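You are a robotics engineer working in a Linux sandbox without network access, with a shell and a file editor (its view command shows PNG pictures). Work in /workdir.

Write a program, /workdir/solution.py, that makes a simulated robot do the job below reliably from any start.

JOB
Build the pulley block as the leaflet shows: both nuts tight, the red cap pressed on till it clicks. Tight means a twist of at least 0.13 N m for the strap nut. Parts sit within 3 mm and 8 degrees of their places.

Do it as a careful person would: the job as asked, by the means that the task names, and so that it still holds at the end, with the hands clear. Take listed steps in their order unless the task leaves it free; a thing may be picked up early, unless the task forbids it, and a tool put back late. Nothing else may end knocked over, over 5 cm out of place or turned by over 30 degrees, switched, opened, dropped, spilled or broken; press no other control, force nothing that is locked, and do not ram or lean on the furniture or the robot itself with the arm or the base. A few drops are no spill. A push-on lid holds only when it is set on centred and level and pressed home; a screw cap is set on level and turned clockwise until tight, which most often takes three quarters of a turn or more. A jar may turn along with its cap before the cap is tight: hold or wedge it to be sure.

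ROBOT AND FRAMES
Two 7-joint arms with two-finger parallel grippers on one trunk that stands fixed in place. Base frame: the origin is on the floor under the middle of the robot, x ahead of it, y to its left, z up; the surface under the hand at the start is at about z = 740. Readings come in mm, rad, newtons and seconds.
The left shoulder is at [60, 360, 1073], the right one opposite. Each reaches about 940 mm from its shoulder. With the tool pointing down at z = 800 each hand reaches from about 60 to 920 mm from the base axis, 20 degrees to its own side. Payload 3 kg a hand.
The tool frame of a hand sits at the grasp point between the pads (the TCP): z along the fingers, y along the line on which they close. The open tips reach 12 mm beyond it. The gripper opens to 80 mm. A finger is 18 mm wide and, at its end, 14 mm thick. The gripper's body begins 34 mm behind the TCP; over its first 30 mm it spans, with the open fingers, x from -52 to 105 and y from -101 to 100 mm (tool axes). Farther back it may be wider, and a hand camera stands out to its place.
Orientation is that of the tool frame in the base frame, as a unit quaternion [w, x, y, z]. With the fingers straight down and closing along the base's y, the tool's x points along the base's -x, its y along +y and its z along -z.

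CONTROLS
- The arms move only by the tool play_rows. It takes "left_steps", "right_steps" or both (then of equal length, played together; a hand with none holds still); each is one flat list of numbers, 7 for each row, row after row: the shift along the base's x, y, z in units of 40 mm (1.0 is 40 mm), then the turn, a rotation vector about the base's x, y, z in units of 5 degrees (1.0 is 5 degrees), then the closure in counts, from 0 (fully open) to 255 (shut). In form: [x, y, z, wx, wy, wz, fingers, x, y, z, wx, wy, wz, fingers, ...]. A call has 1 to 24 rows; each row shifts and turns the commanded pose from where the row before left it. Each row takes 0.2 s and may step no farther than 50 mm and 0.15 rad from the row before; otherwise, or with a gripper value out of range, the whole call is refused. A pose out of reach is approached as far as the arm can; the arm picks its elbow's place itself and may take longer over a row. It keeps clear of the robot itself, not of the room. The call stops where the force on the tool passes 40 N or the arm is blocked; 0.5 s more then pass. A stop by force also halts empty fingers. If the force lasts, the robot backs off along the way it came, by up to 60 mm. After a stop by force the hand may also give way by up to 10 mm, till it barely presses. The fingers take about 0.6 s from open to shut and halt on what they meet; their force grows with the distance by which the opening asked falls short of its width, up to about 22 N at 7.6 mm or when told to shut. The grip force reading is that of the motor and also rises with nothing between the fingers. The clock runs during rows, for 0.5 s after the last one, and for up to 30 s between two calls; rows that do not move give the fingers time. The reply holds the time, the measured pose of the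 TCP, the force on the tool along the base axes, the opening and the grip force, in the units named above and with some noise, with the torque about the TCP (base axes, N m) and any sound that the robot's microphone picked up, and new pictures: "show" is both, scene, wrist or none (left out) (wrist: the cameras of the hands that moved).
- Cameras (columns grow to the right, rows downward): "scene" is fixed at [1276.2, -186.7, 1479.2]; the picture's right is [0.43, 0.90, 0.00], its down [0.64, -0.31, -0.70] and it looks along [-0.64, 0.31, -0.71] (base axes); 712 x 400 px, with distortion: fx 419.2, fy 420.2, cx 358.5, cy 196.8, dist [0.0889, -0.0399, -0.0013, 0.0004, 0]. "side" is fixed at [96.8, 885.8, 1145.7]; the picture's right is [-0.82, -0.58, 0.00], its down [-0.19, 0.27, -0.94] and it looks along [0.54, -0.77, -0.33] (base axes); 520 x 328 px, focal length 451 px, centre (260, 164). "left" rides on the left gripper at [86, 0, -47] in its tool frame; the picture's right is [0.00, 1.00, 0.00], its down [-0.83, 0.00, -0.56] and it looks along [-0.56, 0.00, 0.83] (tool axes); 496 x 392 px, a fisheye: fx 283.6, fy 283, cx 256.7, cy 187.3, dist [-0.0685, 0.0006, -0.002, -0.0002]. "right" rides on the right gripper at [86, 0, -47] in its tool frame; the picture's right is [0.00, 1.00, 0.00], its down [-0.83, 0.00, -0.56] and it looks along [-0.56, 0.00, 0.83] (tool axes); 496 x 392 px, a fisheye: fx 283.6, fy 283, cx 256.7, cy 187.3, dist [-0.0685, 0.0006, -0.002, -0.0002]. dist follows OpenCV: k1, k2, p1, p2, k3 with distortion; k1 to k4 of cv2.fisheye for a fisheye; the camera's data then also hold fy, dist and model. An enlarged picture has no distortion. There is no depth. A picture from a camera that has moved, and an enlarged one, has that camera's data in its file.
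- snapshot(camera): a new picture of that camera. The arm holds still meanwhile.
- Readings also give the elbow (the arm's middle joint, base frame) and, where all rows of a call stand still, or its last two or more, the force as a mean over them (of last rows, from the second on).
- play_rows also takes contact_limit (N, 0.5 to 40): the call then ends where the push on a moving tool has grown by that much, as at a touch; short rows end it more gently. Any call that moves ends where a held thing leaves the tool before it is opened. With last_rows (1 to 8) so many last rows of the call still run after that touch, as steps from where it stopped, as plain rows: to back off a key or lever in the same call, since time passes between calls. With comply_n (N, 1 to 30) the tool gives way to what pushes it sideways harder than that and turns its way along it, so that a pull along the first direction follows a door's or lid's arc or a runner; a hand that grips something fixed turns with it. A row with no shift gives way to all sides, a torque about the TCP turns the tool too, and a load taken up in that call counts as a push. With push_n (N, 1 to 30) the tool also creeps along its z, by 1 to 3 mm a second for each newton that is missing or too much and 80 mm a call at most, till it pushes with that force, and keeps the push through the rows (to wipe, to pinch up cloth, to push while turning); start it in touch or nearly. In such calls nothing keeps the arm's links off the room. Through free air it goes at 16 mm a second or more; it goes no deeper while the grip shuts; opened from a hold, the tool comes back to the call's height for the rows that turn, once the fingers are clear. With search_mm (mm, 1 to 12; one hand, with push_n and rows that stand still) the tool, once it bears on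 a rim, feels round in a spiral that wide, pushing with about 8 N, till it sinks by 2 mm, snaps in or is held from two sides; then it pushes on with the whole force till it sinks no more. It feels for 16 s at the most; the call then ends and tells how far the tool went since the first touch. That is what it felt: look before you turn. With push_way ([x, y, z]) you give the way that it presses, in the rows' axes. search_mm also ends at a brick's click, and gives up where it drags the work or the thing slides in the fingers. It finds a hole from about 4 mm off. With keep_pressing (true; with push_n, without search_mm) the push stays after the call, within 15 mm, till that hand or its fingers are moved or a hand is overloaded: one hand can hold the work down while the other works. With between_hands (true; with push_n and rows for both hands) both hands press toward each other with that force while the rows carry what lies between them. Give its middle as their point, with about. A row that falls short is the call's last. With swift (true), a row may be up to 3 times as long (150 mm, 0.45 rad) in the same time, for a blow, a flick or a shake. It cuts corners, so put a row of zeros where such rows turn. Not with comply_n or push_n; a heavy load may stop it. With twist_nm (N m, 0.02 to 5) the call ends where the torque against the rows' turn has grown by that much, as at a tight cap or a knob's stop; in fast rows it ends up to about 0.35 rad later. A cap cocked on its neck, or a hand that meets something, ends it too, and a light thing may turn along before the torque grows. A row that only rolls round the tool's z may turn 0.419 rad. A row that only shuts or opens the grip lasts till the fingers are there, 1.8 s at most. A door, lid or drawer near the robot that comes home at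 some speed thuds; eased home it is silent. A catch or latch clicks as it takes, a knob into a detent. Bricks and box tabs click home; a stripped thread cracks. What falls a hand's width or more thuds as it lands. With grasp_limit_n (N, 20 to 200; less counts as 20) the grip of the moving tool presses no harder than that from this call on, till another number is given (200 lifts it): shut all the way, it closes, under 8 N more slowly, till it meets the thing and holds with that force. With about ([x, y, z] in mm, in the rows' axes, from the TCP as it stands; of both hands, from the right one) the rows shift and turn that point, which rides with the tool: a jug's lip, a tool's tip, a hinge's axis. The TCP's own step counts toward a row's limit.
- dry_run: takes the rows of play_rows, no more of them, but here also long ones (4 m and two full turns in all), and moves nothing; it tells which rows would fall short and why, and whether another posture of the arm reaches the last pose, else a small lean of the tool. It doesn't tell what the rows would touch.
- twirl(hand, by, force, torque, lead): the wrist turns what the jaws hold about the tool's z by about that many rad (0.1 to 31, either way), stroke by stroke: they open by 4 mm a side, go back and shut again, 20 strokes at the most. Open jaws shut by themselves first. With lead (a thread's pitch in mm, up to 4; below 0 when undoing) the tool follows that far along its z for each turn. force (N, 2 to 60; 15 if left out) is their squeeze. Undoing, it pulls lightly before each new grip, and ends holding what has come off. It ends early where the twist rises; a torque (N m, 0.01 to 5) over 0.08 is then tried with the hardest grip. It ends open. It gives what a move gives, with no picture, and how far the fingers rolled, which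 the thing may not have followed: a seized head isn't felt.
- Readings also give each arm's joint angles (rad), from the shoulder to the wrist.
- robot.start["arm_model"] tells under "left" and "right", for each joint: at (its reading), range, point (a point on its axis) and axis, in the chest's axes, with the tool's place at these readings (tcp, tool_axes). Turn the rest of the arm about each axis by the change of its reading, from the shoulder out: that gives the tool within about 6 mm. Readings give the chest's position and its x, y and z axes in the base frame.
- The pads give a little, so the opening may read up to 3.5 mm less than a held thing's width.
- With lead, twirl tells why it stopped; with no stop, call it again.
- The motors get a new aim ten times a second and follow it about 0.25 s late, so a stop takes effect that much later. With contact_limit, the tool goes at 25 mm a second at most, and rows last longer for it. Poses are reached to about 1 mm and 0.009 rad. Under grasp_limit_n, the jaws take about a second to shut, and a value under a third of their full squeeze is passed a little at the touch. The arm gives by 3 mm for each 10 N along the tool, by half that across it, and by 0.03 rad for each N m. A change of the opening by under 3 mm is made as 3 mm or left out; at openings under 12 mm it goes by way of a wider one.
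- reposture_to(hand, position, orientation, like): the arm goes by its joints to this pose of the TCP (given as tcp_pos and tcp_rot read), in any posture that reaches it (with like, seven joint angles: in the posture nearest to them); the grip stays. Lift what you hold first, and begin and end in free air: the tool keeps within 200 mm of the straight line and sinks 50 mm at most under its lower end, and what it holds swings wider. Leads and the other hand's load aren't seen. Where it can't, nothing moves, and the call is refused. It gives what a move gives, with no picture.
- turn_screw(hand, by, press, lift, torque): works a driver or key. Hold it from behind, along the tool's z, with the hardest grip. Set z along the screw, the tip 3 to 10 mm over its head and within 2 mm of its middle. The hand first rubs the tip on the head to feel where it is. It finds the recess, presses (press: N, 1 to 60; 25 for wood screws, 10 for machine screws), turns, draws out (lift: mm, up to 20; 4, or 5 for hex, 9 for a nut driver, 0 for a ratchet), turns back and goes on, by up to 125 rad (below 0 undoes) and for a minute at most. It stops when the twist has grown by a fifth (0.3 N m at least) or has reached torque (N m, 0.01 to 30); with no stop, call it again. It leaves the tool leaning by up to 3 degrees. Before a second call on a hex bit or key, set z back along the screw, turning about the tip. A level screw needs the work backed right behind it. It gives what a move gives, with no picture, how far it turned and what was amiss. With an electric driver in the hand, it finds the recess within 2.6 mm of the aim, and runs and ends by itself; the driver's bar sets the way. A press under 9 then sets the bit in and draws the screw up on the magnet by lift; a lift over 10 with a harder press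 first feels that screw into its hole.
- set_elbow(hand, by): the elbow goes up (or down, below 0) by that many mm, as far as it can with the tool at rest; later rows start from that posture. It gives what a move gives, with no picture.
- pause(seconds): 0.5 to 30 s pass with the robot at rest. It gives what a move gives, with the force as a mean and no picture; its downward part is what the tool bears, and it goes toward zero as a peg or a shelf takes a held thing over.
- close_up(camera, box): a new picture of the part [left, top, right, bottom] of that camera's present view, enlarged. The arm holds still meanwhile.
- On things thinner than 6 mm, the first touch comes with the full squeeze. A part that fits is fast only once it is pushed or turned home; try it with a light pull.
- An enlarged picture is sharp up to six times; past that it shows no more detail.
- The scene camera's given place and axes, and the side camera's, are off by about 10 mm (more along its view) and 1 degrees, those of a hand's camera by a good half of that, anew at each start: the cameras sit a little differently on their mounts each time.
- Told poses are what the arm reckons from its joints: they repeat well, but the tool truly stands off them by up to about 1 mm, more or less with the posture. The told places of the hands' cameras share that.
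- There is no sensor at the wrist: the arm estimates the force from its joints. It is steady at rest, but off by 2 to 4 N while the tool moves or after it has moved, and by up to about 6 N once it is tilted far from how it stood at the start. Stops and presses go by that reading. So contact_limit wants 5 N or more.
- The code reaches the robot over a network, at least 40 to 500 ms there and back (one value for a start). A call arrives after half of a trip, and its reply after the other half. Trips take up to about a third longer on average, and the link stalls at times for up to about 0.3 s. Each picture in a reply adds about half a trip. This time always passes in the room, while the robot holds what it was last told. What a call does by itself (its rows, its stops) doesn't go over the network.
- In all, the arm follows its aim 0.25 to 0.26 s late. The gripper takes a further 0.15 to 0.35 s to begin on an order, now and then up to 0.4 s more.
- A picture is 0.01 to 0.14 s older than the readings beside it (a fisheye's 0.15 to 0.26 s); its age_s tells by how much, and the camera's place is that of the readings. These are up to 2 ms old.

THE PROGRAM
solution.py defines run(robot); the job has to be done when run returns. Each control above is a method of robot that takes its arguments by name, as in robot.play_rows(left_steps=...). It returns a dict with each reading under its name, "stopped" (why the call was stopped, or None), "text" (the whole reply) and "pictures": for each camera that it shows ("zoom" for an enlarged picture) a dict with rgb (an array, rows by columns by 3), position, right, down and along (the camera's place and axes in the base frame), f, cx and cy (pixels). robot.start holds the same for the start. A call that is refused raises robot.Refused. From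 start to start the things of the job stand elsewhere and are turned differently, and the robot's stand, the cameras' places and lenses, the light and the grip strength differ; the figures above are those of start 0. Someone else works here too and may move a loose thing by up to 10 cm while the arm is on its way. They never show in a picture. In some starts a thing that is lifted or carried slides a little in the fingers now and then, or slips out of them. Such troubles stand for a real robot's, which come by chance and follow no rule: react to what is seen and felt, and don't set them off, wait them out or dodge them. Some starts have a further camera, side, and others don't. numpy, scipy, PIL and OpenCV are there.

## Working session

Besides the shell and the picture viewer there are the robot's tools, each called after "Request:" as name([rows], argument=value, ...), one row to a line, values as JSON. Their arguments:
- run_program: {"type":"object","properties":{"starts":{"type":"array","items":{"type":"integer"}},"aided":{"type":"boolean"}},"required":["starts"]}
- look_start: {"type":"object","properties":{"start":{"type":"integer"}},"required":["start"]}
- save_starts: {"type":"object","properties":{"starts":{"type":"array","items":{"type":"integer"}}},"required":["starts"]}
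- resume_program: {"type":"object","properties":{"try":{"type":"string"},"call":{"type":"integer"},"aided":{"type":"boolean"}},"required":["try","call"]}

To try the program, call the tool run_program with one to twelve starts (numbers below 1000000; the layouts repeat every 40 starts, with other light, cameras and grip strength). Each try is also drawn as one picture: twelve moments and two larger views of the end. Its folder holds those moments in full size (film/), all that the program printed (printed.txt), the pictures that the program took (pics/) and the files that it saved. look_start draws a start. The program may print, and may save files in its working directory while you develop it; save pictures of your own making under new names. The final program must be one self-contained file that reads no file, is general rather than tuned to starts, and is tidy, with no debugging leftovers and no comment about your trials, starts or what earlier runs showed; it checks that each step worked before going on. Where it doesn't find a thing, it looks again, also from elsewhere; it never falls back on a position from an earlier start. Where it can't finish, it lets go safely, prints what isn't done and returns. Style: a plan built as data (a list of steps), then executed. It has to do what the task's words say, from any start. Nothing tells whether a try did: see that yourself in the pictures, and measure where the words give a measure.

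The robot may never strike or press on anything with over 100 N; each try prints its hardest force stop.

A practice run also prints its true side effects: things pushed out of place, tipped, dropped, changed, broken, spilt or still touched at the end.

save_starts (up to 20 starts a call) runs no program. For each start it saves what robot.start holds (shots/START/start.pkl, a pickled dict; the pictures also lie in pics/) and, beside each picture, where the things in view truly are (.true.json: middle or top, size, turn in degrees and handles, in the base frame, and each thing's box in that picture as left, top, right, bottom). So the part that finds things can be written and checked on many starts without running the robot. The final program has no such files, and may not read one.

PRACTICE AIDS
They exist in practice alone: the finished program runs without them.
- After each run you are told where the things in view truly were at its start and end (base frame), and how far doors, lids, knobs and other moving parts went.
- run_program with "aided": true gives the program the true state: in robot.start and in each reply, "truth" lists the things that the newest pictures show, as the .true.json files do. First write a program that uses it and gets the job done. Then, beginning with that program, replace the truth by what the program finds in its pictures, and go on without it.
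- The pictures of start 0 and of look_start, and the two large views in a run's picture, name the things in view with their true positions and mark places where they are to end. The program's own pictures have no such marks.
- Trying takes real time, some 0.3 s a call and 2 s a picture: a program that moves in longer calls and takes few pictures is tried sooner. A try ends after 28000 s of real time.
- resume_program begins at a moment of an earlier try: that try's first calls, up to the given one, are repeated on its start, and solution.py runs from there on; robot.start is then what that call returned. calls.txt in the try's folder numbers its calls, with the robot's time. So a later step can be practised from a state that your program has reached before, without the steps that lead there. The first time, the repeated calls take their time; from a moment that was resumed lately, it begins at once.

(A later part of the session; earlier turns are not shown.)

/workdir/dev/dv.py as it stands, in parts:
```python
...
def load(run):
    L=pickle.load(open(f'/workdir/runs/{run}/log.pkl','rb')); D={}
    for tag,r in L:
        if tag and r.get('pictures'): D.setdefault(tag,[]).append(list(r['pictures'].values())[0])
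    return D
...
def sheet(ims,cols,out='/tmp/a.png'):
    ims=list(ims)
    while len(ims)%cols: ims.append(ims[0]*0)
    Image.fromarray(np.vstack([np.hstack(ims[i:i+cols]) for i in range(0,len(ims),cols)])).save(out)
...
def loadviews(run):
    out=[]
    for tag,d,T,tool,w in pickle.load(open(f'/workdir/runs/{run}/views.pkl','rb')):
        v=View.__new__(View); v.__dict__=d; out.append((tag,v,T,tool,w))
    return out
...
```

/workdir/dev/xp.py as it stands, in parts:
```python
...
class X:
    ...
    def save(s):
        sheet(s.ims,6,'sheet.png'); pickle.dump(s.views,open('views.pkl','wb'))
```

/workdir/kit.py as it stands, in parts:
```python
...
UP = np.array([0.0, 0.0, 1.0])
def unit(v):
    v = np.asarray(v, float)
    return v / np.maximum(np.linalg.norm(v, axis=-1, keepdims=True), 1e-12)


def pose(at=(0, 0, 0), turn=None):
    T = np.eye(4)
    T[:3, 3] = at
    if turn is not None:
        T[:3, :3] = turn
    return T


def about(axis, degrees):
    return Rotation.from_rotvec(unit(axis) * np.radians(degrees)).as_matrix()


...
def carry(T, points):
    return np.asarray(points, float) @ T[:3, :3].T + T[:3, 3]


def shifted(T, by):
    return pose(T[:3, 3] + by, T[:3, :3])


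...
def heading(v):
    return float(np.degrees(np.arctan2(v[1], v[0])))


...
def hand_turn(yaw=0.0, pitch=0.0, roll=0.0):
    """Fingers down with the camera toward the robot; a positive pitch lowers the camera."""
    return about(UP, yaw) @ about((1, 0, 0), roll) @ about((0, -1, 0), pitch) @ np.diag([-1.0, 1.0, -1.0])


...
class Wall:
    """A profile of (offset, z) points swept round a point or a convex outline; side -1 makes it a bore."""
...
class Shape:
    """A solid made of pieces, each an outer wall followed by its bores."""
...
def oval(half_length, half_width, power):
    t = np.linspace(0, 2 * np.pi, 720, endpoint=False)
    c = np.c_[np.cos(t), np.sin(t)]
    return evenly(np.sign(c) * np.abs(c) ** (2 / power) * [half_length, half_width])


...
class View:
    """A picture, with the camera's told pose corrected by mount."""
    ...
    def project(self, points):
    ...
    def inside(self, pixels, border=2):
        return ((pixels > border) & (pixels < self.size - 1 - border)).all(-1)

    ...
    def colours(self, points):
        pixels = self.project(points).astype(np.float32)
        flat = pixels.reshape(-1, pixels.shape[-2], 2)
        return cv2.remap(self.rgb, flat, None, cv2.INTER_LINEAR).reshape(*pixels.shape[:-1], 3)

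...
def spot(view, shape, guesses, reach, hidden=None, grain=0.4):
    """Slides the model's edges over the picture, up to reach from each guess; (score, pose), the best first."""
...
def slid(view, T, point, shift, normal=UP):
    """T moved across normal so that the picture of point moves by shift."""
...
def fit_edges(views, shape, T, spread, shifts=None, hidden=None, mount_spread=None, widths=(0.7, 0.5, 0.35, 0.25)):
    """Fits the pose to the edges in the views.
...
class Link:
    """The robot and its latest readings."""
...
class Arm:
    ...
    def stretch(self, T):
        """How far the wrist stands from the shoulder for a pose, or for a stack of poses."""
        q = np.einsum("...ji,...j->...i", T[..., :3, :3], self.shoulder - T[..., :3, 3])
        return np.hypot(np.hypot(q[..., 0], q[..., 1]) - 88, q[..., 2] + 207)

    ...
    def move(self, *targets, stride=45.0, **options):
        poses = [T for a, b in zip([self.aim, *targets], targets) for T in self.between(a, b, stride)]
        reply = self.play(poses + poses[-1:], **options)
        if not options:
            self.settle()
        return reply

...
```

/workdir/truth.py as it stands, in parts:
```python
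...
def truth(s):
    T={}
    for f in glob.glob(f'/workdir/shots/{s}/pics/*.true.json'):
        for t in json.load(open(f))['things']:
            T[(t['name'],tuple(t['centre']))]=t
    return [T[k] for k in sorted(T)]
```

```bash
cd /workdir; cat dev/xp.py dev/dv.py dev/cal0.py truth.py; cat solution.py
```

```text
from dv import *
M=pickle.load(open('/workdir/dev/M0.pkl','rb'))
class X:
    def __init__(s,robot):
        if 'arm_model' not in robot.start:
            S=pickle.load(open('/workdir/shots/0/start.pkl','rb')); robot.start['arm_model']=S['arm_model']
        S=pickle.load(open('/workdir/shots/0/start.pkl','rb')); robot.start['pictures']=S['pictures']
        s.link=Link(robot); s.L=Arm(s.link,'left'); s.R=Arm(s.link,'right'); s.L.mount=M['left']; s.R.mount=M['right']
        s.ims=[]; s.views=[]; s.J=pose((715,100,749),about(UP,90)); s.stack=[]
    def say(s,a,tag):
        r=s.link.readings; print(tag,a.side[0],r['time_s'],a.tool[:3,3],'err',a.tool[:3,3]-a.aim[:3,3],'F',a.reading('force'),'M',a.reading('moment'),'w',a.width,a.reading('grip_force'),(r['stopped'] or '')[:90],[k+':'+str(v) for k,v in r.items() if 'sound' in k or 'heard' in k],flush=True)
    def hid(s,a,things=(),below=-1e9):
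        tool=inverse(a.tool); w=a.width
        def f(view,P):
            rays=P[:,None]+unit(view.eye-P)[:,None]*np.r_[0.3,1,2,3.5,np.arange(5,70,2.5)][:,None]
            q=carry(tool,rays); far=np.linalg.norm(rays-view.eye,axis=-1)>40
            h=((hand_gap(q,w)<1.0)&far).any(1)|(P[:,2]<below)
            for S,T in things: h|=(S.gap(carry(inverse(T),rays))<-0.1).any(1)
            return h
        return f
    def fit(s,a,v,S,T,reach,spread,hid,tag,guesses=None):
        sc,T,sh=spot(v,S,guesses or [T],reach,hid,grain=.3)[0]
        T=slid(v,T,carry(T,S.middle),sh)
        F=fit_edges([v],S,T,spread,hidden=hid)
        print(' fit',tag,F.pose[:3,3],'tilt',np.degrees(F.pose[:2,2]),'yaw %.1f sc %.2f sup %.2f'%(heading(F.pose[:3,0]),sc,F.support))
        s.ims.append(draw(v,S,F.pose,hid,size=320,text=tag)); s.views.append((tag,v.__dict__|{'slopes':None},F.pose,a.tool,a.width)); return F.pose
    def via(s,a,T,z=900):
        up=lambda T:shifted(T,[0,0,max(0,z-T[2,3])])
        return a.move(s.near(a,up(a.aim)),s.near(a,up(T)),s.near(a,T))
    def near(s,a,T):
        while a.stretch(T)>716: T=shifted(T,3*unit((a.shoulder-T[:3,3])*[1,1,0]))
        return T
    def pick(s,a,name,T,yaw,G,opening,rest=[2,2,.3,.3,.3,3],turn=None,depth=0):
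        """G: the TCP in the part frame"""
        S=SHAPES[name]; R=hand_turn(yaw); c=carry(T,S.middle)
        a.opening=80; s.via(a,pose(c-R@[30,0,80],R),880)
        T=s.fit(a,a.look(c,S.radius+12),S,T,6,rest,s.hid(a),name)
        g=pose(carry(T,G),swing(UP,T[:3,2])@R if angle(UP,T[:3,2])>3 else R)
        if turn is not None: g=pose(carry(T,G)-depth*turn[:,2],turn); a.move(shifted(g,[0,0,70]))
        a.opening=opening; a.move(shifted(g,[0,0,30]),g,stride=20); s.say(a,'at')
        a.grip(0); a.grip(0); s.say(a,'shut'); H=inverse(a.tool)@T
        return H
    def measure(s,a,name,H,goal,back):
        """hover off the goal; the part in the hand, and the pins"""
        S=SHAPES[name]; T=goal@inverse(H); T=shifted(T,back+[0,0,s.J[2,3]+95-goal[2,3]])
        s.via(a,T); P=a.tool@H
        P=s.fit(a,a.look(carry(P,S.middle),S.radius+6),S,P,4,[1.5,1.5,1,3,3,2],s.hid(a),name+' held')
        H2=inverse(a.tool)@P; print(' in hand moved',H2[:3,3]-H[:3,3],np.degrees(rotvec(H2[:3,:3]@H[:3,:3].T)))
        s.J=s.fit(a,a.look(carry(s.J,[0,0,90]),56),PINS,s.J,4,[2,2,1,.2,.2,2],s.hid(a,[(S,P)],s.J[2,3]+84),'pins')
        return H2
    def insert(s,a,name,H,x,seat,yaw,back,floor=814.5,opening=None):
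        R0=about(UP,yaw)@(hand_turn()@H[:3,:3]) if name not in('cheek','strap','large eye','small eye') else about(UP,yaw)
        R0=swing(R0[:,2],UP)@R0
        H=s.measure(a,name,H,pose(carry(s.J,[x,0,seat]),R0),np.array(back,float))
        if name in('cheek','strap','large eye','small eye'): R=about(UP,yaw+heading(s.J[:3,0])-90)
        else: R=(a.tool@H)[:3,:3]; R=swing(R[:,2],UP)@R
        at=lambda z:pose(carry(s.J,[x,0,z]),R)@inverse(H)
        a.move(at(112),at(99),stride=15); s.say(a,'over')
        e=at(99)[:3,3]-a.tool[:3,3]
        z=max(seat-1,floor-at(0)[2,3])
        a.move(at(z),stride=4,contact_limit=7); s.say(a,'down'); print(' bottom at',(a.tool@H)[2,3]-s.J[2,3],'seat',seat)
        if opening is None: return
        a.grip(opening); s.say(a,'open'); a.move(shifted(a.aim,[0,0,880-a.aim[2,3]]),stride=20); s.say(a,'up')
    def place(s,a,H,T,opening):
        g=T@inverse(H); s.via(a,shifted(g,[0,0,8])); a.move(shifted(g,[0,0,-2]),stride=3,contact_limit=5); s.say(a,'set'); a.grip(opening); a.move(shifted(a.aim,[0,0,60]),stride=20)
    def park(s,a): a.opening=80; s.via(a,pose([400,500*a.sign,1000],hand_turn()))
    def show(s,a,tag,yaw=0):
        R=hand_turn(yaw,30); c=carry(s.J,[0,0,45]); a.opening=80
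        s.via(a,pose(c-R@[0,0,75],R)); v=a.look(c,80); s.ims.append(cv2.resize(np.ascontiguousarray(v.rgb[::-1,::-1]),(320,320),interpolation=cv2.INTER_AREA)); s.views.append((tag,v.__dict__|{'slopes':None},s.J,a.tool,a.width))
    def save(s):
        sheet(s.ims,6,'sheet.png'); pickle.dump(s.views,open('views.pkl','wb'))
from kit import *
import pickle
from PIL import Image
def load(run):
    L=pickle.load(open(f'/workdir/runs/{run}/log.pkl','rb')); D={}
    for tag,r in L:
        if tag and r.get('pictures'): D.setdefault(tag,[]).append(list(r['pictures'].values())[0])
    return D
def draw(view,shape,T,hidden=None,size=None,text='',shift=(0,0),crop=True):
    _,px,_=model_edges(view,shape,T,hidden); px=px+shift
    im=view.rgb.copy(); k=1.0; o=np.zeros(2)
    if size:
        if crop and len(px):
            lo,hi=px.min(0),px.max(0); c=(lo+hi)/2; r=(hi-lo).max()*0.62+3
        else: c=view.size/2; r=view.size.max()/2
        k=size/2/r; o=c-r
        im=cv2.warpAffine(im,np.array([[k,0,-o[0]*k],[0,k,-o[1]*k]]),(size,size),flags=cv2.INTER_CUBIC)
    for p in (px-o)*k: cv2.circle(im,tuple(np.round(p*16).astype(int)),14,(255,0,255),-1,cv2.LINE_AA,4)
    im=np.ascontiguousarray(im[::-1,::-1]); 
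    for i,t in enumerate(text.split('\n')): cv2.putText(im,t,(3,14+15*i),0,0.45,(255,255,0),1,cv2.LINE_AA)
    return im
def sheet(ims,cols,out='/tmp/a.png'):
    ims=list(ims)
    while len(ims)%cols: ims.append(ims[0]*0)
    Image.fromarray(np.vstack([np.hstack(ims[i:i+cols]) for i in range(0,len(ims),cols)])).save(out)
np.set_printoptions(precision=2,suppress=True,linewidth=160)
def loadviews(run):
    out=[]
    for tag,d,T,tool,w in pickle.load(open(f'/workdir/runs/{run}/views.pkl','rb')):
        v=View.__new__(View); v.__dict__=d; out.append((tag,v,T,tool,w))
    return out
def ortho(v,c,r,n=480,ax=((-1,0,0),(0,-1,0)),grid=2,label=2):
    t=(np.arange(n)-n/2+.5)*2*r/n
    P=np.array(c,float)+t[:,None,None]*np.array(ax[0])+t[None,:,None]*np.array(ax[1])
    uv=v.project(P).astype(np.float32); im=cv2.remap(v.rgb,uv,None,cv2.INTER_CUBIC)
    im=(255*(im/255.)**0.7).astype(np.uint8); ov=im.copy()
    for g in np.arange(-(r//grid)*grid,r,grid):
        x=int(round(g/(2*r)*n+n/2-.5)); cv2.line(ov,(x,0),(x,n),(0,255,255),1); cv2.line(ov,(0,x),(n,x),(0,255,255),1)
        if round(g/grid)%label==0: cv2.putText(im,'%g'%g,(x+1,10),0,.35,(255,255,255)); cv2.putText(im,'%g'%g,(1,x-1),0,.35,(255,255,255))
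    return cv2.addWeighted(im,.8,ov,.2,0)
from dv import *
D=load('008_start0')
sheave=Shape([Wall([(28,0),(28,1.5),(23,7),(28,12.5),(28,14)]),bore(8.3,14,0.8)])
cheek=Shape([Wall([(0,0),(0,7)],outline=oval(63,29.5,2.6)),bore(5.5,7,0.5),bore(3.5,7,0.5,(44,0)),bore(3.5,7,0.5,(-44,0))])
ims=[];M={}
for h,shape,T in (('left',sheave,pose((735,376,749))),('right',cheek,pose((610,-168,757),about(UP,90)))):
    views=[View(p) for p in D['cal_'+h]]
    s=[spot(v,shape,[T],12)[0] for v in views]
    print([round(x[0],2) for x in s])
    F=fit_edges(views,shape,T,[5,5,5,1,1,1],[x[2] for x in s],mount_spread=[5,5,5,.7,.7,.7],widths=(1.5,1.5,1,1,.7,.5,.35,.25))
    print(F.pose[:3,3],F.pose[:3,2],F.support,F.misfit,F.mount[:3,3],np.degrees(rotvec(F.mount[:3,:3])))
    M[h]=F.mount
    ims+=[draw(v,shape,F.pose,size=480) for v in views[::2]]
pickle.dump(M,open('/tmp/M.pkl','wb'))
sheet(ims,4)
import json,glob
import numpy as np
def truth(s):
    T={}
    for f in glob.glob(f'/workdir/shots/{s}/pics/*.true.json'):
        for t in json.load(open(f))['things']:
            T[(t['name'],tuple(t['centre']))]=t
    return [T[k] for k in sorted(T)]
import sys; sys.path[:0]=['/workdir','/workdir/dev']
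from xp import *
def run(robot):
    x=X(robot); L,R=x.L,x.R; L.opening=32
    def shot():
        x.ims.append(cv2.resize(L.look(L.tool[:3,3]-[0,0,15],20).rgb[::-1,::-1].copy(),(320,320)))
        print([t for t in x.link.readings.get('truth',[]) if 'nut' in t['name']])
    try:
        shot(); L.grip(0); x.say(L,'grip')
        for i in range(40):
            T=L.aim@pose((0,0,0),about(UP,2 if i<20 else 5)); r=L.play([T,T,T]); print('%.1f %.1f'%(heading(-L.aim[:3,0]),heading(-L.tool[:3,0])),L.tool[:3,3],L.reading('moment')[2],L.reading('force'),r.get('heard'))
            if i in(10,19,39): shot()
    finally: x.save()
```

View /workdir/start0/pics/000_scene.png

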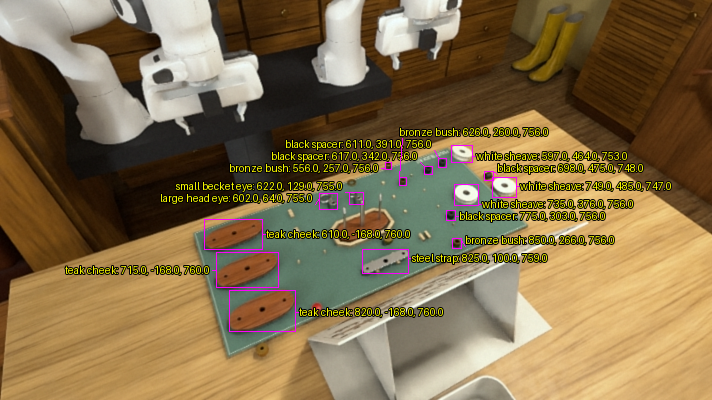

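```bash
cd /workdir; ls shots/0 shots/0/pics; cat shots/0/pics/*right*.true.json | head -c 1500; echo; cat mont.py; nproc; free -g; df -h /workdir | tail -1; cat > /tmp/m.py <<'E'
import pickle,numpy as np
from PIL import Image
ims=[]
for s in (0,3,7,11,16,22):
    S=pickle.load(open(f'/workdir/shots/{s}/start.pkl','rb'))
    ims.append(np.hstack([S['pictures'][c]['rgb'][::-1,::-1,:3] for c in('left','right')]))
Image.fromarray(np.vstack([np.hstack(ims[i:i+2]) for i in range(0,6,2)])).save('/tmp/a.png')
print(S.keys(), {k:{a:b for a,b in v.items() if a!='rgb'} for k,v in S['pictures'].items()})
E
./py /tmp/m.py
```

```text
shots/0:
pics
start.pkl

shots/0/pics:
000_left.json
000_left.png
000_left.true.json
000_right.json
000_right.png
000_right.true.json
000_scene.json
000_scene.png
000_scene.true.json
000_side.json
000_side.png
000_side.true.json
{"time_s": 0.0, "things": [{"name": "bronze bush", "centre": [556.0, 257.0, 756.0], "size": [16.0, 16.0, 14.0], "yaw": 112.0, "tilt": 0, "foot_top_z": [749.0, 763.0], "box": [490, 127, 502, 141]}, {"name": "white sheave", "centre": [597.0, 464.0, 753.0], "size": [56.0, 56.0, 14.0], "yaw": -74.0, "tilt": 13, "foot_top_z": [738.0, 768.0], "box": [526, 146, 541, 175]}, {"name": "black spacer", "centre": [617.0, 342.0, 756.0], "size": [18.0, 18.0, 15.0], "yaw": -172.0, "tilt": 0, "foot_top_z": [749.0, 764.0], "box": [504, 161, 514, 174]}, {"name": "black spacer", "centre": [611.0, 391.0, 756.0], "size": [18.0, 18.0, 15.0], "yaw": 176.0, "tilt": 0, "foot_top_z": [749.0, 764.0], "box": [516, 160, 525, 172]}, {"name": "teak cheek", "centre": [610.0, -168.0, 760.0], "size": [126.0, 59.0, 7.0], "yaw": -90.0, "tilt": 0, "foot_top_z": [757.0, 764.0], "box": [174, 132, 280, 178]}, {"name": "bronze bush", "centre": [850.0, 266.0, 756.0], "size":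 [16.0, 16.0, 14.0], "yaw": 56.0, "tilt": 0, "foot_top_z": [749.0, 763.0], "box": [440, 255, 450, 266]}, {"name": "white sheave", "centre": [749.0, 485.0, 747.0], "size": [56.0, 56.0, 14.0], "yaw": -83.0, "tilt": 0, "foot_top_z": [740.0, 754.0], "box": [505, 204, 522, 227]}, {"name": "small becket eye", "centre": [622.0, 129.0, 755.0], "size": [48.0, 22.0, 15.0], "yaw": -174.0, "tilt": 11, "foot_top_z": [743.0, 767.0], "box": [426, 149, 442, 182]}, {"name": "large head eye", "centre": [602.0, 64.0, 755.0], "size": [61.0, 38.0, 15.0], "yaw": -168.0,
import sys
from PIL import Image, ImageDraw
def mont(files,out,cols=3,scale=1,rot=0):
    ims=[Image.open(f).convert('RGB') for f in files]
    if rot: ims=[i.rotate(rot,expand=True) for i in ims]
    if scale!=1: ims=[i.resize((int(i.width*scale),int(i.height*scale)),Image.LANCZOS) for i in ims]
    w=max(i.width for i in ims);h=max(i.height for i in ims)
    W=Image.new('RGB',(w*cols,h*((len(ims)+cols-1)//cols)))
    for k,i in enumerate(ims):
        ImageDraw.Draw(i).text((3,3),files[k].split('/')[-1],fill=(255,255,0))
        W.paste(i,(w*(k%cols),h*(k//cols)))
    W.save(out)
if __name__=='__main__':
    mont(sys.argv[5:],sys.argv[1],int(sys.argv[2]),float(sys.argv[3]),int(sys.argv[4]))
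2
               total        used        free      shared  buff/cache   available
Mem:               3           0           3           0           0           3
Swap:              0           0           0
/dev/vda        252G  1.9G   80G   3% /
dict_keys(['stopped', 'text', 'time_s', 'left_tcp_pos', 'left_tcp_rot', 'left_force', 'left_moment', 'left_width', 'left_grip_force', 'left_joint angles', 'left_elbow', 'right_tcp_pos', 'right_tcp_rot', 'right_force', 'right_moment', 'right_width', 'right_grip_force', 'right_joint angles', 'right_elbow', 'chest position', 'chest axes', 'pictures', 'arm_model']) {'scene': {'position': array([ 105.4,  598.1, 1415.2]), 'right': array([-0.7752, -0.6317,  0.    ]), 'down': array([-0.3824,  0.4693, -0.796 ]), 'along': array([ 0.5028, -0.6171, -0.6053]), 'f': 488.7, 'cx': 358.5, 'cy': 196.8, 'fy': 489.9, 'dist': array([ 0.0889, -0.0399, -0.0013,  0.0004,  0.    ]), 'model': 'radial', 'age_s': 0.087}, 'right': {'position': array([ 407.6, -232.1, 1118.6]), 'right': array([-1.5e-03,  1.0e+00, -8.0e-04]), 'down': array([0.827 , 0.0017, 0.5623]), 'along': array([ 5.623e-01,  2.000e-04, -8.270e-01]), 'f': 283.6, 'cx': 256.7, 'cy': 187.3, 'fy': 283.0, 'dist': array([-0.0685,  0.0006, -0.002 , -0.0002]), 'model': 'fisheye', 'age_s': 0.19}, 'left': {'position': array([ 543.4,  185. , 1137.1]), 'right': array([1.e-04, 1.e+00, 1.e-04]), 'down': array([ 8.272e-01, -2.000e-04,  5.620e-01]), 'along': array([ 5.620e-01,  1.000e-04, -8.272e-01]), 'f': 283.6, 'cx': 256.7, 'cy': 187.3, 'fy': 283.0, 'dist': array([-0.0685,  0.0006, -0.002 , -0.0002]), 'model': 'fisheye', 'age_s': 0.243}, 'side': {'position': array([1019.3,  339.4, 1636.2]), 'right': array([-0.6666,  0.7455,  0.    ]), 'down': array([ 0.6155,  0.5504, -0.5641]), 'along': array([-0.4205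, -0.376 , -0.8257]), 'f': 376.7, 'cx': 260.0, 'cy': 164.0, 'age_s': 0.064}}
```

View /tmp/a.png

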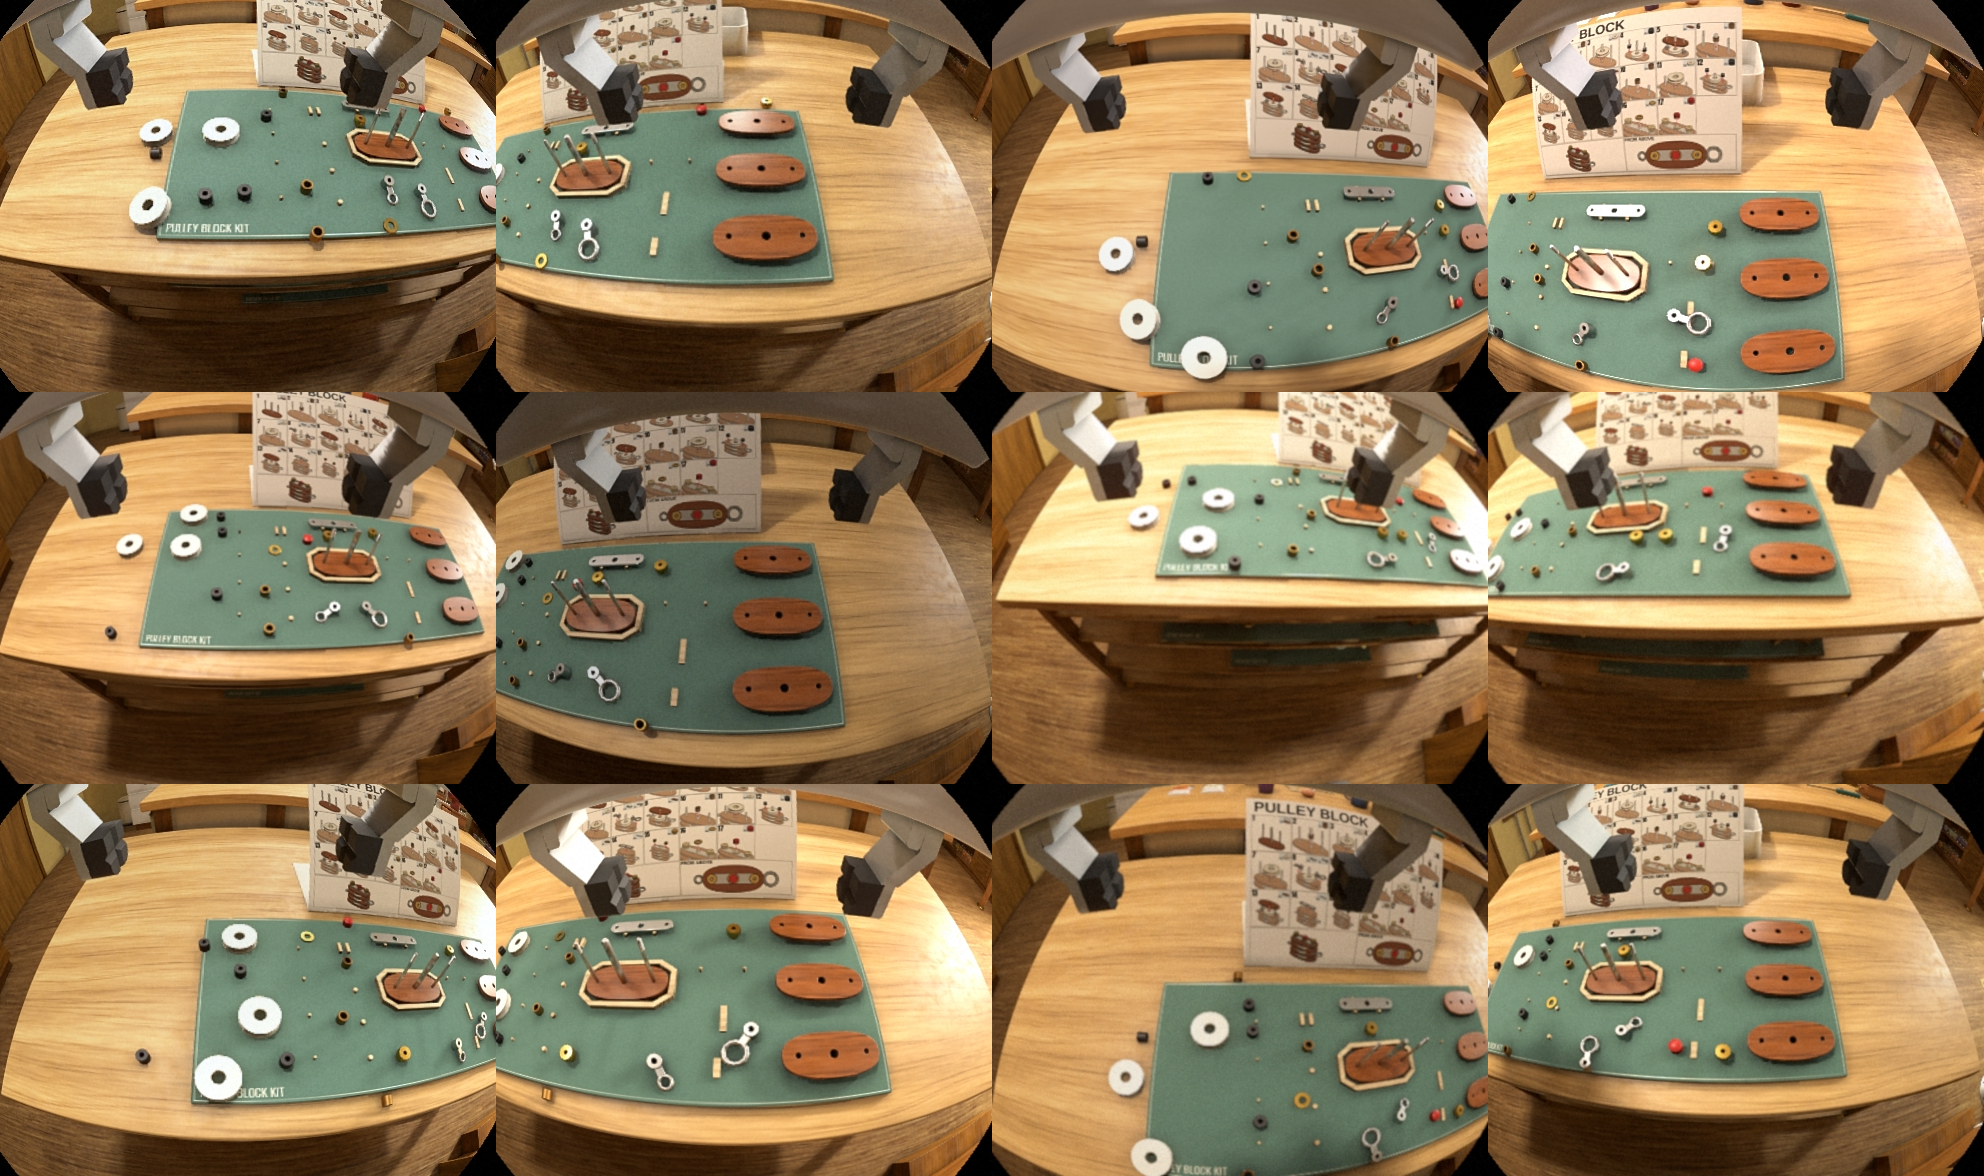

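```bash
cd /workdir; cat > dev/mat.py <<'E'
from dv import *
from truth import truth
import time
MAT=np.array([[-157,-348],[157,335]],float); MAT_TOP=749
def find_mat(views):
    step=4.0
    best=(-np.inf,None)
    xs,ys=np.arange(150,1250,step),np.arange(-800,800,step)
    for yaw in np.arange(-30,31,1.0):
        grid=carry(pose((0,0,MAT_TOP),about(UP,yaw)),np.dstack([*np.meshgrid(xs,ys),np.zeros((len(ys),len(xs)))]))
        green=[]
        for v in views:
            c=np.log(v.colours(grid)+10.0)
            green.append(np.where(v.inside(v.project(grid)),np.clip((c[...,1]-c[...,0])*8,-1,1),np.nan))
        g=np.nan_to_num(np.fmax.reduce(green))
        size=tuple(int(n) for n in np.round((MAT[1]-MAT[0])/step))
        s=cv2.blur(g,size,borderType=cv2.BORDER_CONSTANT)
        at=np.unravel_index(s.argmax(),s.shape)
        if s[at]>best[0]: best=(s[at],pose(grid[at],about(UP,yaw))@pose((*-MAT.mean(0),0)))
    return best
if __name__=='__main__':
  for s in range(0,40):
    S=pickle.load(open(f'/workdir/shots/{s}/start.pkl','rb'))
    t=time.time(); sc,T=find_mat([View(S['pictures'][k]) for k in('left','right')])
    st=[x for x in truth(s) if x['name']=='steel strap'][0]['centre']
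    print(s,round(sc,2),T[:2,3]-[st[0]-110,st[1]],round(heading(T[:3,0]),1),round(time.time()-t,1),end=' | ')
  for tag,v,T,tool,w in loadviews('010_start0')[:4]: print(tag,v.size,v.focal)
E
OMP_NUM_THREADS=1 ./py dev/mat.py
```

```text
0 0.7 [ 1.17 18.02] -1.0 1.7 | 1 0.69 [13.  20.5] 0.0 1.6 | 2 0.62 [ 3.  14.5] 0.0 1.5 | 3 0.65 [-1.   4.5] 0.0 1.6 | 4 0.62 [7.14 1.9 ] -1.0 1.5 | 5 0.59 [ 5.  14.5] 0.0 1.6 | 6 0.65 [-1.   4.5] 0.0 1.5 | 7 0.61 [-5.  10.5] 0.0 1.5 | 8 0.62 [7.  8.5] 0.0 1.5 | 9 0.69 [5.  2.5] 0.0 1.6 | 10 0.72 [4.96 5.95] -1.0 1.5 | 11 0.67 [2.95 5.11] -1.0 1.6 | 12 0.6 [ 3.  -3.5] 0.0 1.5 | 13 0.65 [-1.   4.5] 0.0 1.6 | 14 0.63 [ 4.73 20.45] 1.0 1.5 | 15 0.58 [-5.   8.5] 0.0 1.7 | 16 0.7 [ 1.11 15.76] -1.0 1.5 | 17 0.69 [-3.   8.5] 0.0 1.6 | 18 0.52 [3.  8.5] 0.0 1.6 | 19 0.7 [4.97 7.7 ] -1.0 1.6 | 20 0.62 [4.99 6.19] 1.0 1.5 | 21 0.67 [-2.99 -5.05] -1.0 1.6 | 22 0.68 [ 0.45 12.88] -1.0 1.5 | 23 0.65 [-3.  24.5] 0.0 1.6 | 24 0.66 [ 1.  10.5] 0.0 1.6 | 25 0.65 [5.  2.5] 0.0 1.6 | 26 0.63 [6.16 3.35] 1.0 1.5 | 27 0.67 [-2.87 -1.94] 1.0 1.6 | 28 0.71 [-0.89 14.93] -1.0 1.6 | 29 0.6 [0.38 8.88] -1.0 1.6 | 30 0.65 [ 1.94 17.02] 1.0 1.6 | 31 0.69 [6.13 8.8 ] -1.0 1.6 | 32 0.66 [-5.  12.5] 0.0 1.5 | 33 0.65 [ 7.09 -0.36] -1.0 1.6 | 34 0.66 [-3.    6.05] 1.0 1.6 | 35 0.6 [-1.62  8.04] -1.0 1.6 | 36 0.65 [ 3.04 10.86] -1.0 1.6 | 37 0.63 [3.  2.5] 0.0 1.5 | 38 0.65 [-1.   6.5] 0.0 1.6 | 39 0.62 [1.9  4.13] 1.0 1.5 | bush [496 496] [1409.5 1409.5]
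bush held [496 496] [1223.1 1223.1]
pins [496 496] [402.7 402.7]
sheave [496 496] [748.8 748.8]
```

```bash
cd /workdir; cat > solution.py <<'E'
import sys; sys.path[:0]=['/workdir','/workdir/dev']
from mat import *
BASE=Shape(*PINS.pieces,[Wall([(-.6,3.5),(0,4.1),(0,9.9),(-.6,10.5)],outline=oval(63,29.5,2.56))])
SIGHT=about((0,-1,0),24)@UP
def stance(a,point,yaw,pitch,distance,floor=870):
    R=hand_turn(yaw,pitch); T=pose(point-R@(CAMERA[:3,3]+distance*SIGHT),R)
    low=min(carry(T,[[0,0,12],[112,0,-46]])[:,2]); T=shifted(T,UP*max(0,floor-low))
    while a.stretch(T)>714: T=shifted(T,3*unit((a.shoulder-T[:3,3])*[1,1,0]))
    return T
def run(robot):
    link=Link(robot); arms=[Arm(link,s) for s in('left','right')]; log=[]
    sc,J=find_mat([View(robot.start['pictures'][k]) for k in('left','right')]); J=shifted(J,[-2,-8,0])
    park=lambda a:a.move(pose([400,500*a.sign,1000],hand_turn()))
    def look(a,tag,c,r):
        v=a.look(c,r); log.append((tag,a.side,link.readings['pictures']['zoom'],a.tool,link.readings.get('truth'))); return v
    park(arms[1])
    B=J@pose(turn=about(UP,90))
    for a in arms:
        views=[];shifts=[]
        for k,(yaw,pitch) in enumerate([(0,0),(-50,0),(-70,30),(0,30),(70,30),(50,0)]):
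            c=carry(B,[0,0,45]); y0=heading(c-a.shoulder)
            a.move(stance(a,c,y0+yaw,pitch,170)); v=look(a,'cal',c,80 if k else 95)
            s,T,sh=spot(v,BASE,[B@pose(turn=about(UP,d)) for d in((0,) if k else(0,-4,4))],10 if k else 28,grain=.6)[0]
            if k==0: B=slid(v,T,c,sh); sh=sh*0
            views.append(v); shifts.append(sh); print('%.2f'%s,end=' ')
        F=fit_edges(views,BASE,B,[5,5,5,1,1,3],shifts,mount_spread=[5,5,5,.7,.7,.7],widths=(1.5,1.5,1,1,.7,.5,.35,.25))
        a.mount=F.mount; B=F.pose; print(B[:3,3],'%.1f sup %.2f mis %.2f'%(heading(B[:3,0]),F.support,F.misfit))
        log.append(('fit',a.side,F.mount,F.pose,J))
        J=pose([*B[:2,3],749])
        ys=[y for y in(-300,-155,-10,135,280,425) if (y+J[1,3]>0)==(a.sign>0)][::a.sign]
        for i,y in enumerate(ys):
            for x in (-130,15,160)[::(-1)**i]:
                c=carry(J,[x,y,0]); a.move(stance(a,c,0,10,230)); look(a,'tile',c,98)
        park(a)
    pickle.dump(log,open('log.pkl','wb'))
E
```

```text
(no output)
```

Request:
run_program(starts=[0,3], aided=true)

```text
start 0: the program ran to its end; ended at 91 s after 63 calls; force stops 0; side effects: none; picture: runs/018_start0/film.png
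truly, at the start (base frame, mm): bronze bush middle [556.0, 257.0, 756.0], turned 112.0 degrees; white sheave middle [597.0, 464.0, 753.0], turned -74.0 degrees; black spacer middle [617.0, 342.0, 756.0], turned -172.0 degrees; black spacer middle [611.0, 391.0, 756.0], turned 176.0 degrees; teak cheek middle [610.0, -168.0, 760.0], turned -90.0 degrees; bronze bush middle [850.0, 266.0, 756.0], turned 56.0 degrees; white sheave middle [749.0, 485.0, 747.0], turned -83.0 degrees; small becket eye middle [622.0, 129.0, 755.0], turned -174.0 degrees; large head eye middle [602.0, 64.0, 755.0], turned -168.0 degrees; teak cheek middle [715.0, -168.0, 760.0], turned -90.0 degrees; bronze bush middle [626.0, 260.0, 756.0], turned -99.0 degrees; white sheave middle [735.0, 376.0, 756.0], turned -105.0 degrees; black spacer middle [698.0, 475.0, 748.0], turned -3.0 degrees; black spacer middle [775.0, 303.0, 756.0], turned 47.0 degrees; teak cheek middle [820.0, -168.0, 760.0], turned -90.0 degrees; steel strap middle [825.0, 100.0, 759.0], turned -90.0 degrees
truly, at the end (base frame, mm): bronze bush middle [556.0, 257.0, 756.0], turned 112.0 degrees; white sheave middle [597.0, 464.0, 753.0], turned -74.0 degrees; black spacer middle [617.0, 342.0, 756.0], turned -172.0 degrees; black spacer middle [611.0, 391.0, 756.0], turned 176.0 degrees; teak cheek middle [610.0, -168.0, 760.0], turned -90.0 degrees; bronze bush middle [850.0, 266.0, 756.0], turned 56.0 degrees; white sheave middle [749.0, 485.0, 747.0], turned -83.0 degrees; small becket eye middle [622.0, 129.0, 755.0], turned -174.0 degrees; large head eye middle [602.0, 64.0, 755.0], turned -168.0 degrees; teak cheek middle [715.0, -168.0, 760.0], turned -90.0 degrees; bronze bush middle [626.0, 260.0, 756.0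], turned -99.0 degrees; white sheave middle [735.0, 376.0, 756.0], turned -105.0 degrees; black spacer middle [698.0, 475.0, 748.0], turned -3.0 degrees; black spacer middle [775.0, 303.0, 756.0], turned 47.0 degrees; teak cheek middle [820.0, -168.0, 760.0], turned -90.0 degrees; steel strap middle [825.0, 100.0, 759.0], turned -90.0 degrees
0.36 0.49 0.42 0.41 0.42 0.49 [715.89 100.41 748.69] 90.0 sup 0.59 mis 0.83
0.48 0.64 0.56 0.57 0.44 0.63 [714.23 101.48 749.12] 90.0 sup 0.62 mis 0.66

start 3: the program ran to its end; ended at 75 s after 63 calls; force stops 0; side effects: none; picture: runs/018_start3/film.png
truly, at the start (base frame, mm): bronze bush middle [465.0, 67.0, 756.0], turned 30.0 degrees; white sheave middle [518.0, 416.0, 753.0], turned -49.0 degrees; black spacer middle [639.0, 428.0, 748.0], turned 3.0 degrees; black spacer middle [467.0, 263.0, 756.0], turned 0.0 degrees; teak cheek middle [510.0, -218.0, 760.0], turned -90.0 degrees; bronze bush middle [589.0, 174.0, 756.0], turned -117.0 degrees; white sheave middle [472.0, 328.0, 756.0], turned -104.0 degrees; small becket eye middle [514.0, 72.0, 755.0], turned 139.0 degrees; large head eye middle [554.0, -89.0, 756.0], turned -105.0 degrees; teak cheek middle [615.0, -218.0, 760.0], turned -90.0 degrees; bronze bush middle [644.0, 205.0, 756.0], turned -100.0 degrees; white sheave middle [615.0, 466.0, 747.0], turned -176.0 degrees; black spacer middle [568.0, 264.0, 756.0], turned 175.0 degrees; black spacer middle [753.0, 332.0, 756.0], turned 63.0 degrees; teak cheek middle [720.0, -218.0, 760.0], turned -90.0 degrees; steel strap middle [725.0, 50.0, 759.0], turned -90.0 degrees
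truly, at the end (base frame, mm): bronze bush middle [465.0, 67.0, 756.0], turned 30.0 degrees; white sheave middle [518.0, 416.0, 753.0], turned -49.0 degrees; black spacer middle [639.0, 428.0, 748.0], turned 3.0 degrees; black spacer middle [467.0, 263.0, 756.0], turned 0.0 degrees; teak cheek middle [510.0, -218.0, 760.0], turned -90.0 degrees; bronze bush middle [589.0, 174.0, 756.0], turned -117.0 degrees; white sheave middle [472.0, 328.0, 756.0], turned -104.0 degrees; small becket eye middle [514.0, 72.0, 755.0], turned 139.0 degrees; large head eye middle [554.0, -89.0, 756.0], turned -105.0 degrees; teak cheek middle [615.0, -218.0, 760.0], turned -90.0 degrees; bronze bush middle [644.0, 205.0, 756.0], turned -100.0 degrees; white sheave middle [615.0, 466.0, 747.0], turned -176.0 degrees; black spacer middle [568.0, 264.0, 756.0], turned 175.0 degrees; black spacer middle [753.0, 332.0, 756.0], turned 63.0 degrees; teak cheek middle [720.0, -218.0, 760.0], turned -90.0 degrees; steel strap middle [725.0, 50.0, 759.0], turned -90.0 degrees
0.35 0.59 0.39 0.42 0.52 0.60 [614.37  50.64 750.21] 90.0 sup 0.58 mis 0.39
0.45 0.59 0.55 0.51 0.58 0.66 [615.45  49.88 749.38] 89.9 sup 0.64 mis 0.49
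```

```bash
ls /workdir/runs
```

```text
004_start0
005_start0
006_start0
007_start0
008_start0
009_start0
010_start0
011_start0
012_start0
013_start0
014_start0
015_start0
016_start0
017_start0
018_start0
018_start3
```

```bash
cd /workdir; ls -la --time-style=full-iso runs/018_start0 runs/018_start3 | cut -c30-120; cat > /tmp/m.py <<'E'
from dv import *
L=pickle.load(open('/workdir/runs/018_start0/log.pkl','rb'))
ims=[cv2.resize(np.ascontiguousarray(l[2]['rgb'][::-1,::-1,:3]),(330,330),interpolation=cv2.INTER_AREA) for l in L if l[0]!='fit']
sheet(ims,6)
E
./py /tmp/m.py
```

```text
 4096 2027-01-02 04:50:01.749564725 +0000 .
 4096 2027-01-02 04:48:27.721561289 +0000 ..
 1217 1970-01-01 00:00:00.000000000 +0000 calls.txt
 4096 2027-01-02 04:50:01.729564725 +0000 film
42567 1970-01-01 00:00:00.000000000 +0000 film.png
27652 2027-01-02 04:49:54.821564472 +0000 log.pkl
 4096 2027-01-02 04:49:53.181455488 +0000 pics
  152 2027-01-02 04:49:40.009563931 +0000 printed.txt
 2104 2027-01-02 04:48:27.497135705 +0000 solution.py



 4096 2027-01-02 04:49:51.461564349 +0000 .
 4096 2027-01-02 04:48:27.721561289 +0000 ..
 1216 1970-01-01 00:00:00.000000000 +0000 calls.txt
 4096 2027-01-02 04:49:51.441564348 +0000 film
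30411 1970-01-01 00:00:00.000000000 +0000 film.png
27652 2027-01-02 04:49:45.513564132 +0000 log.pkl
 4096 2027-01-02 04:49:43.987105556 +0000 pics
  152 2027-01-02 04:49:31.917563635 +0000 printed.txt
 2104 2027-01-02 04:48:27.727219102 +0000 solution.py
```

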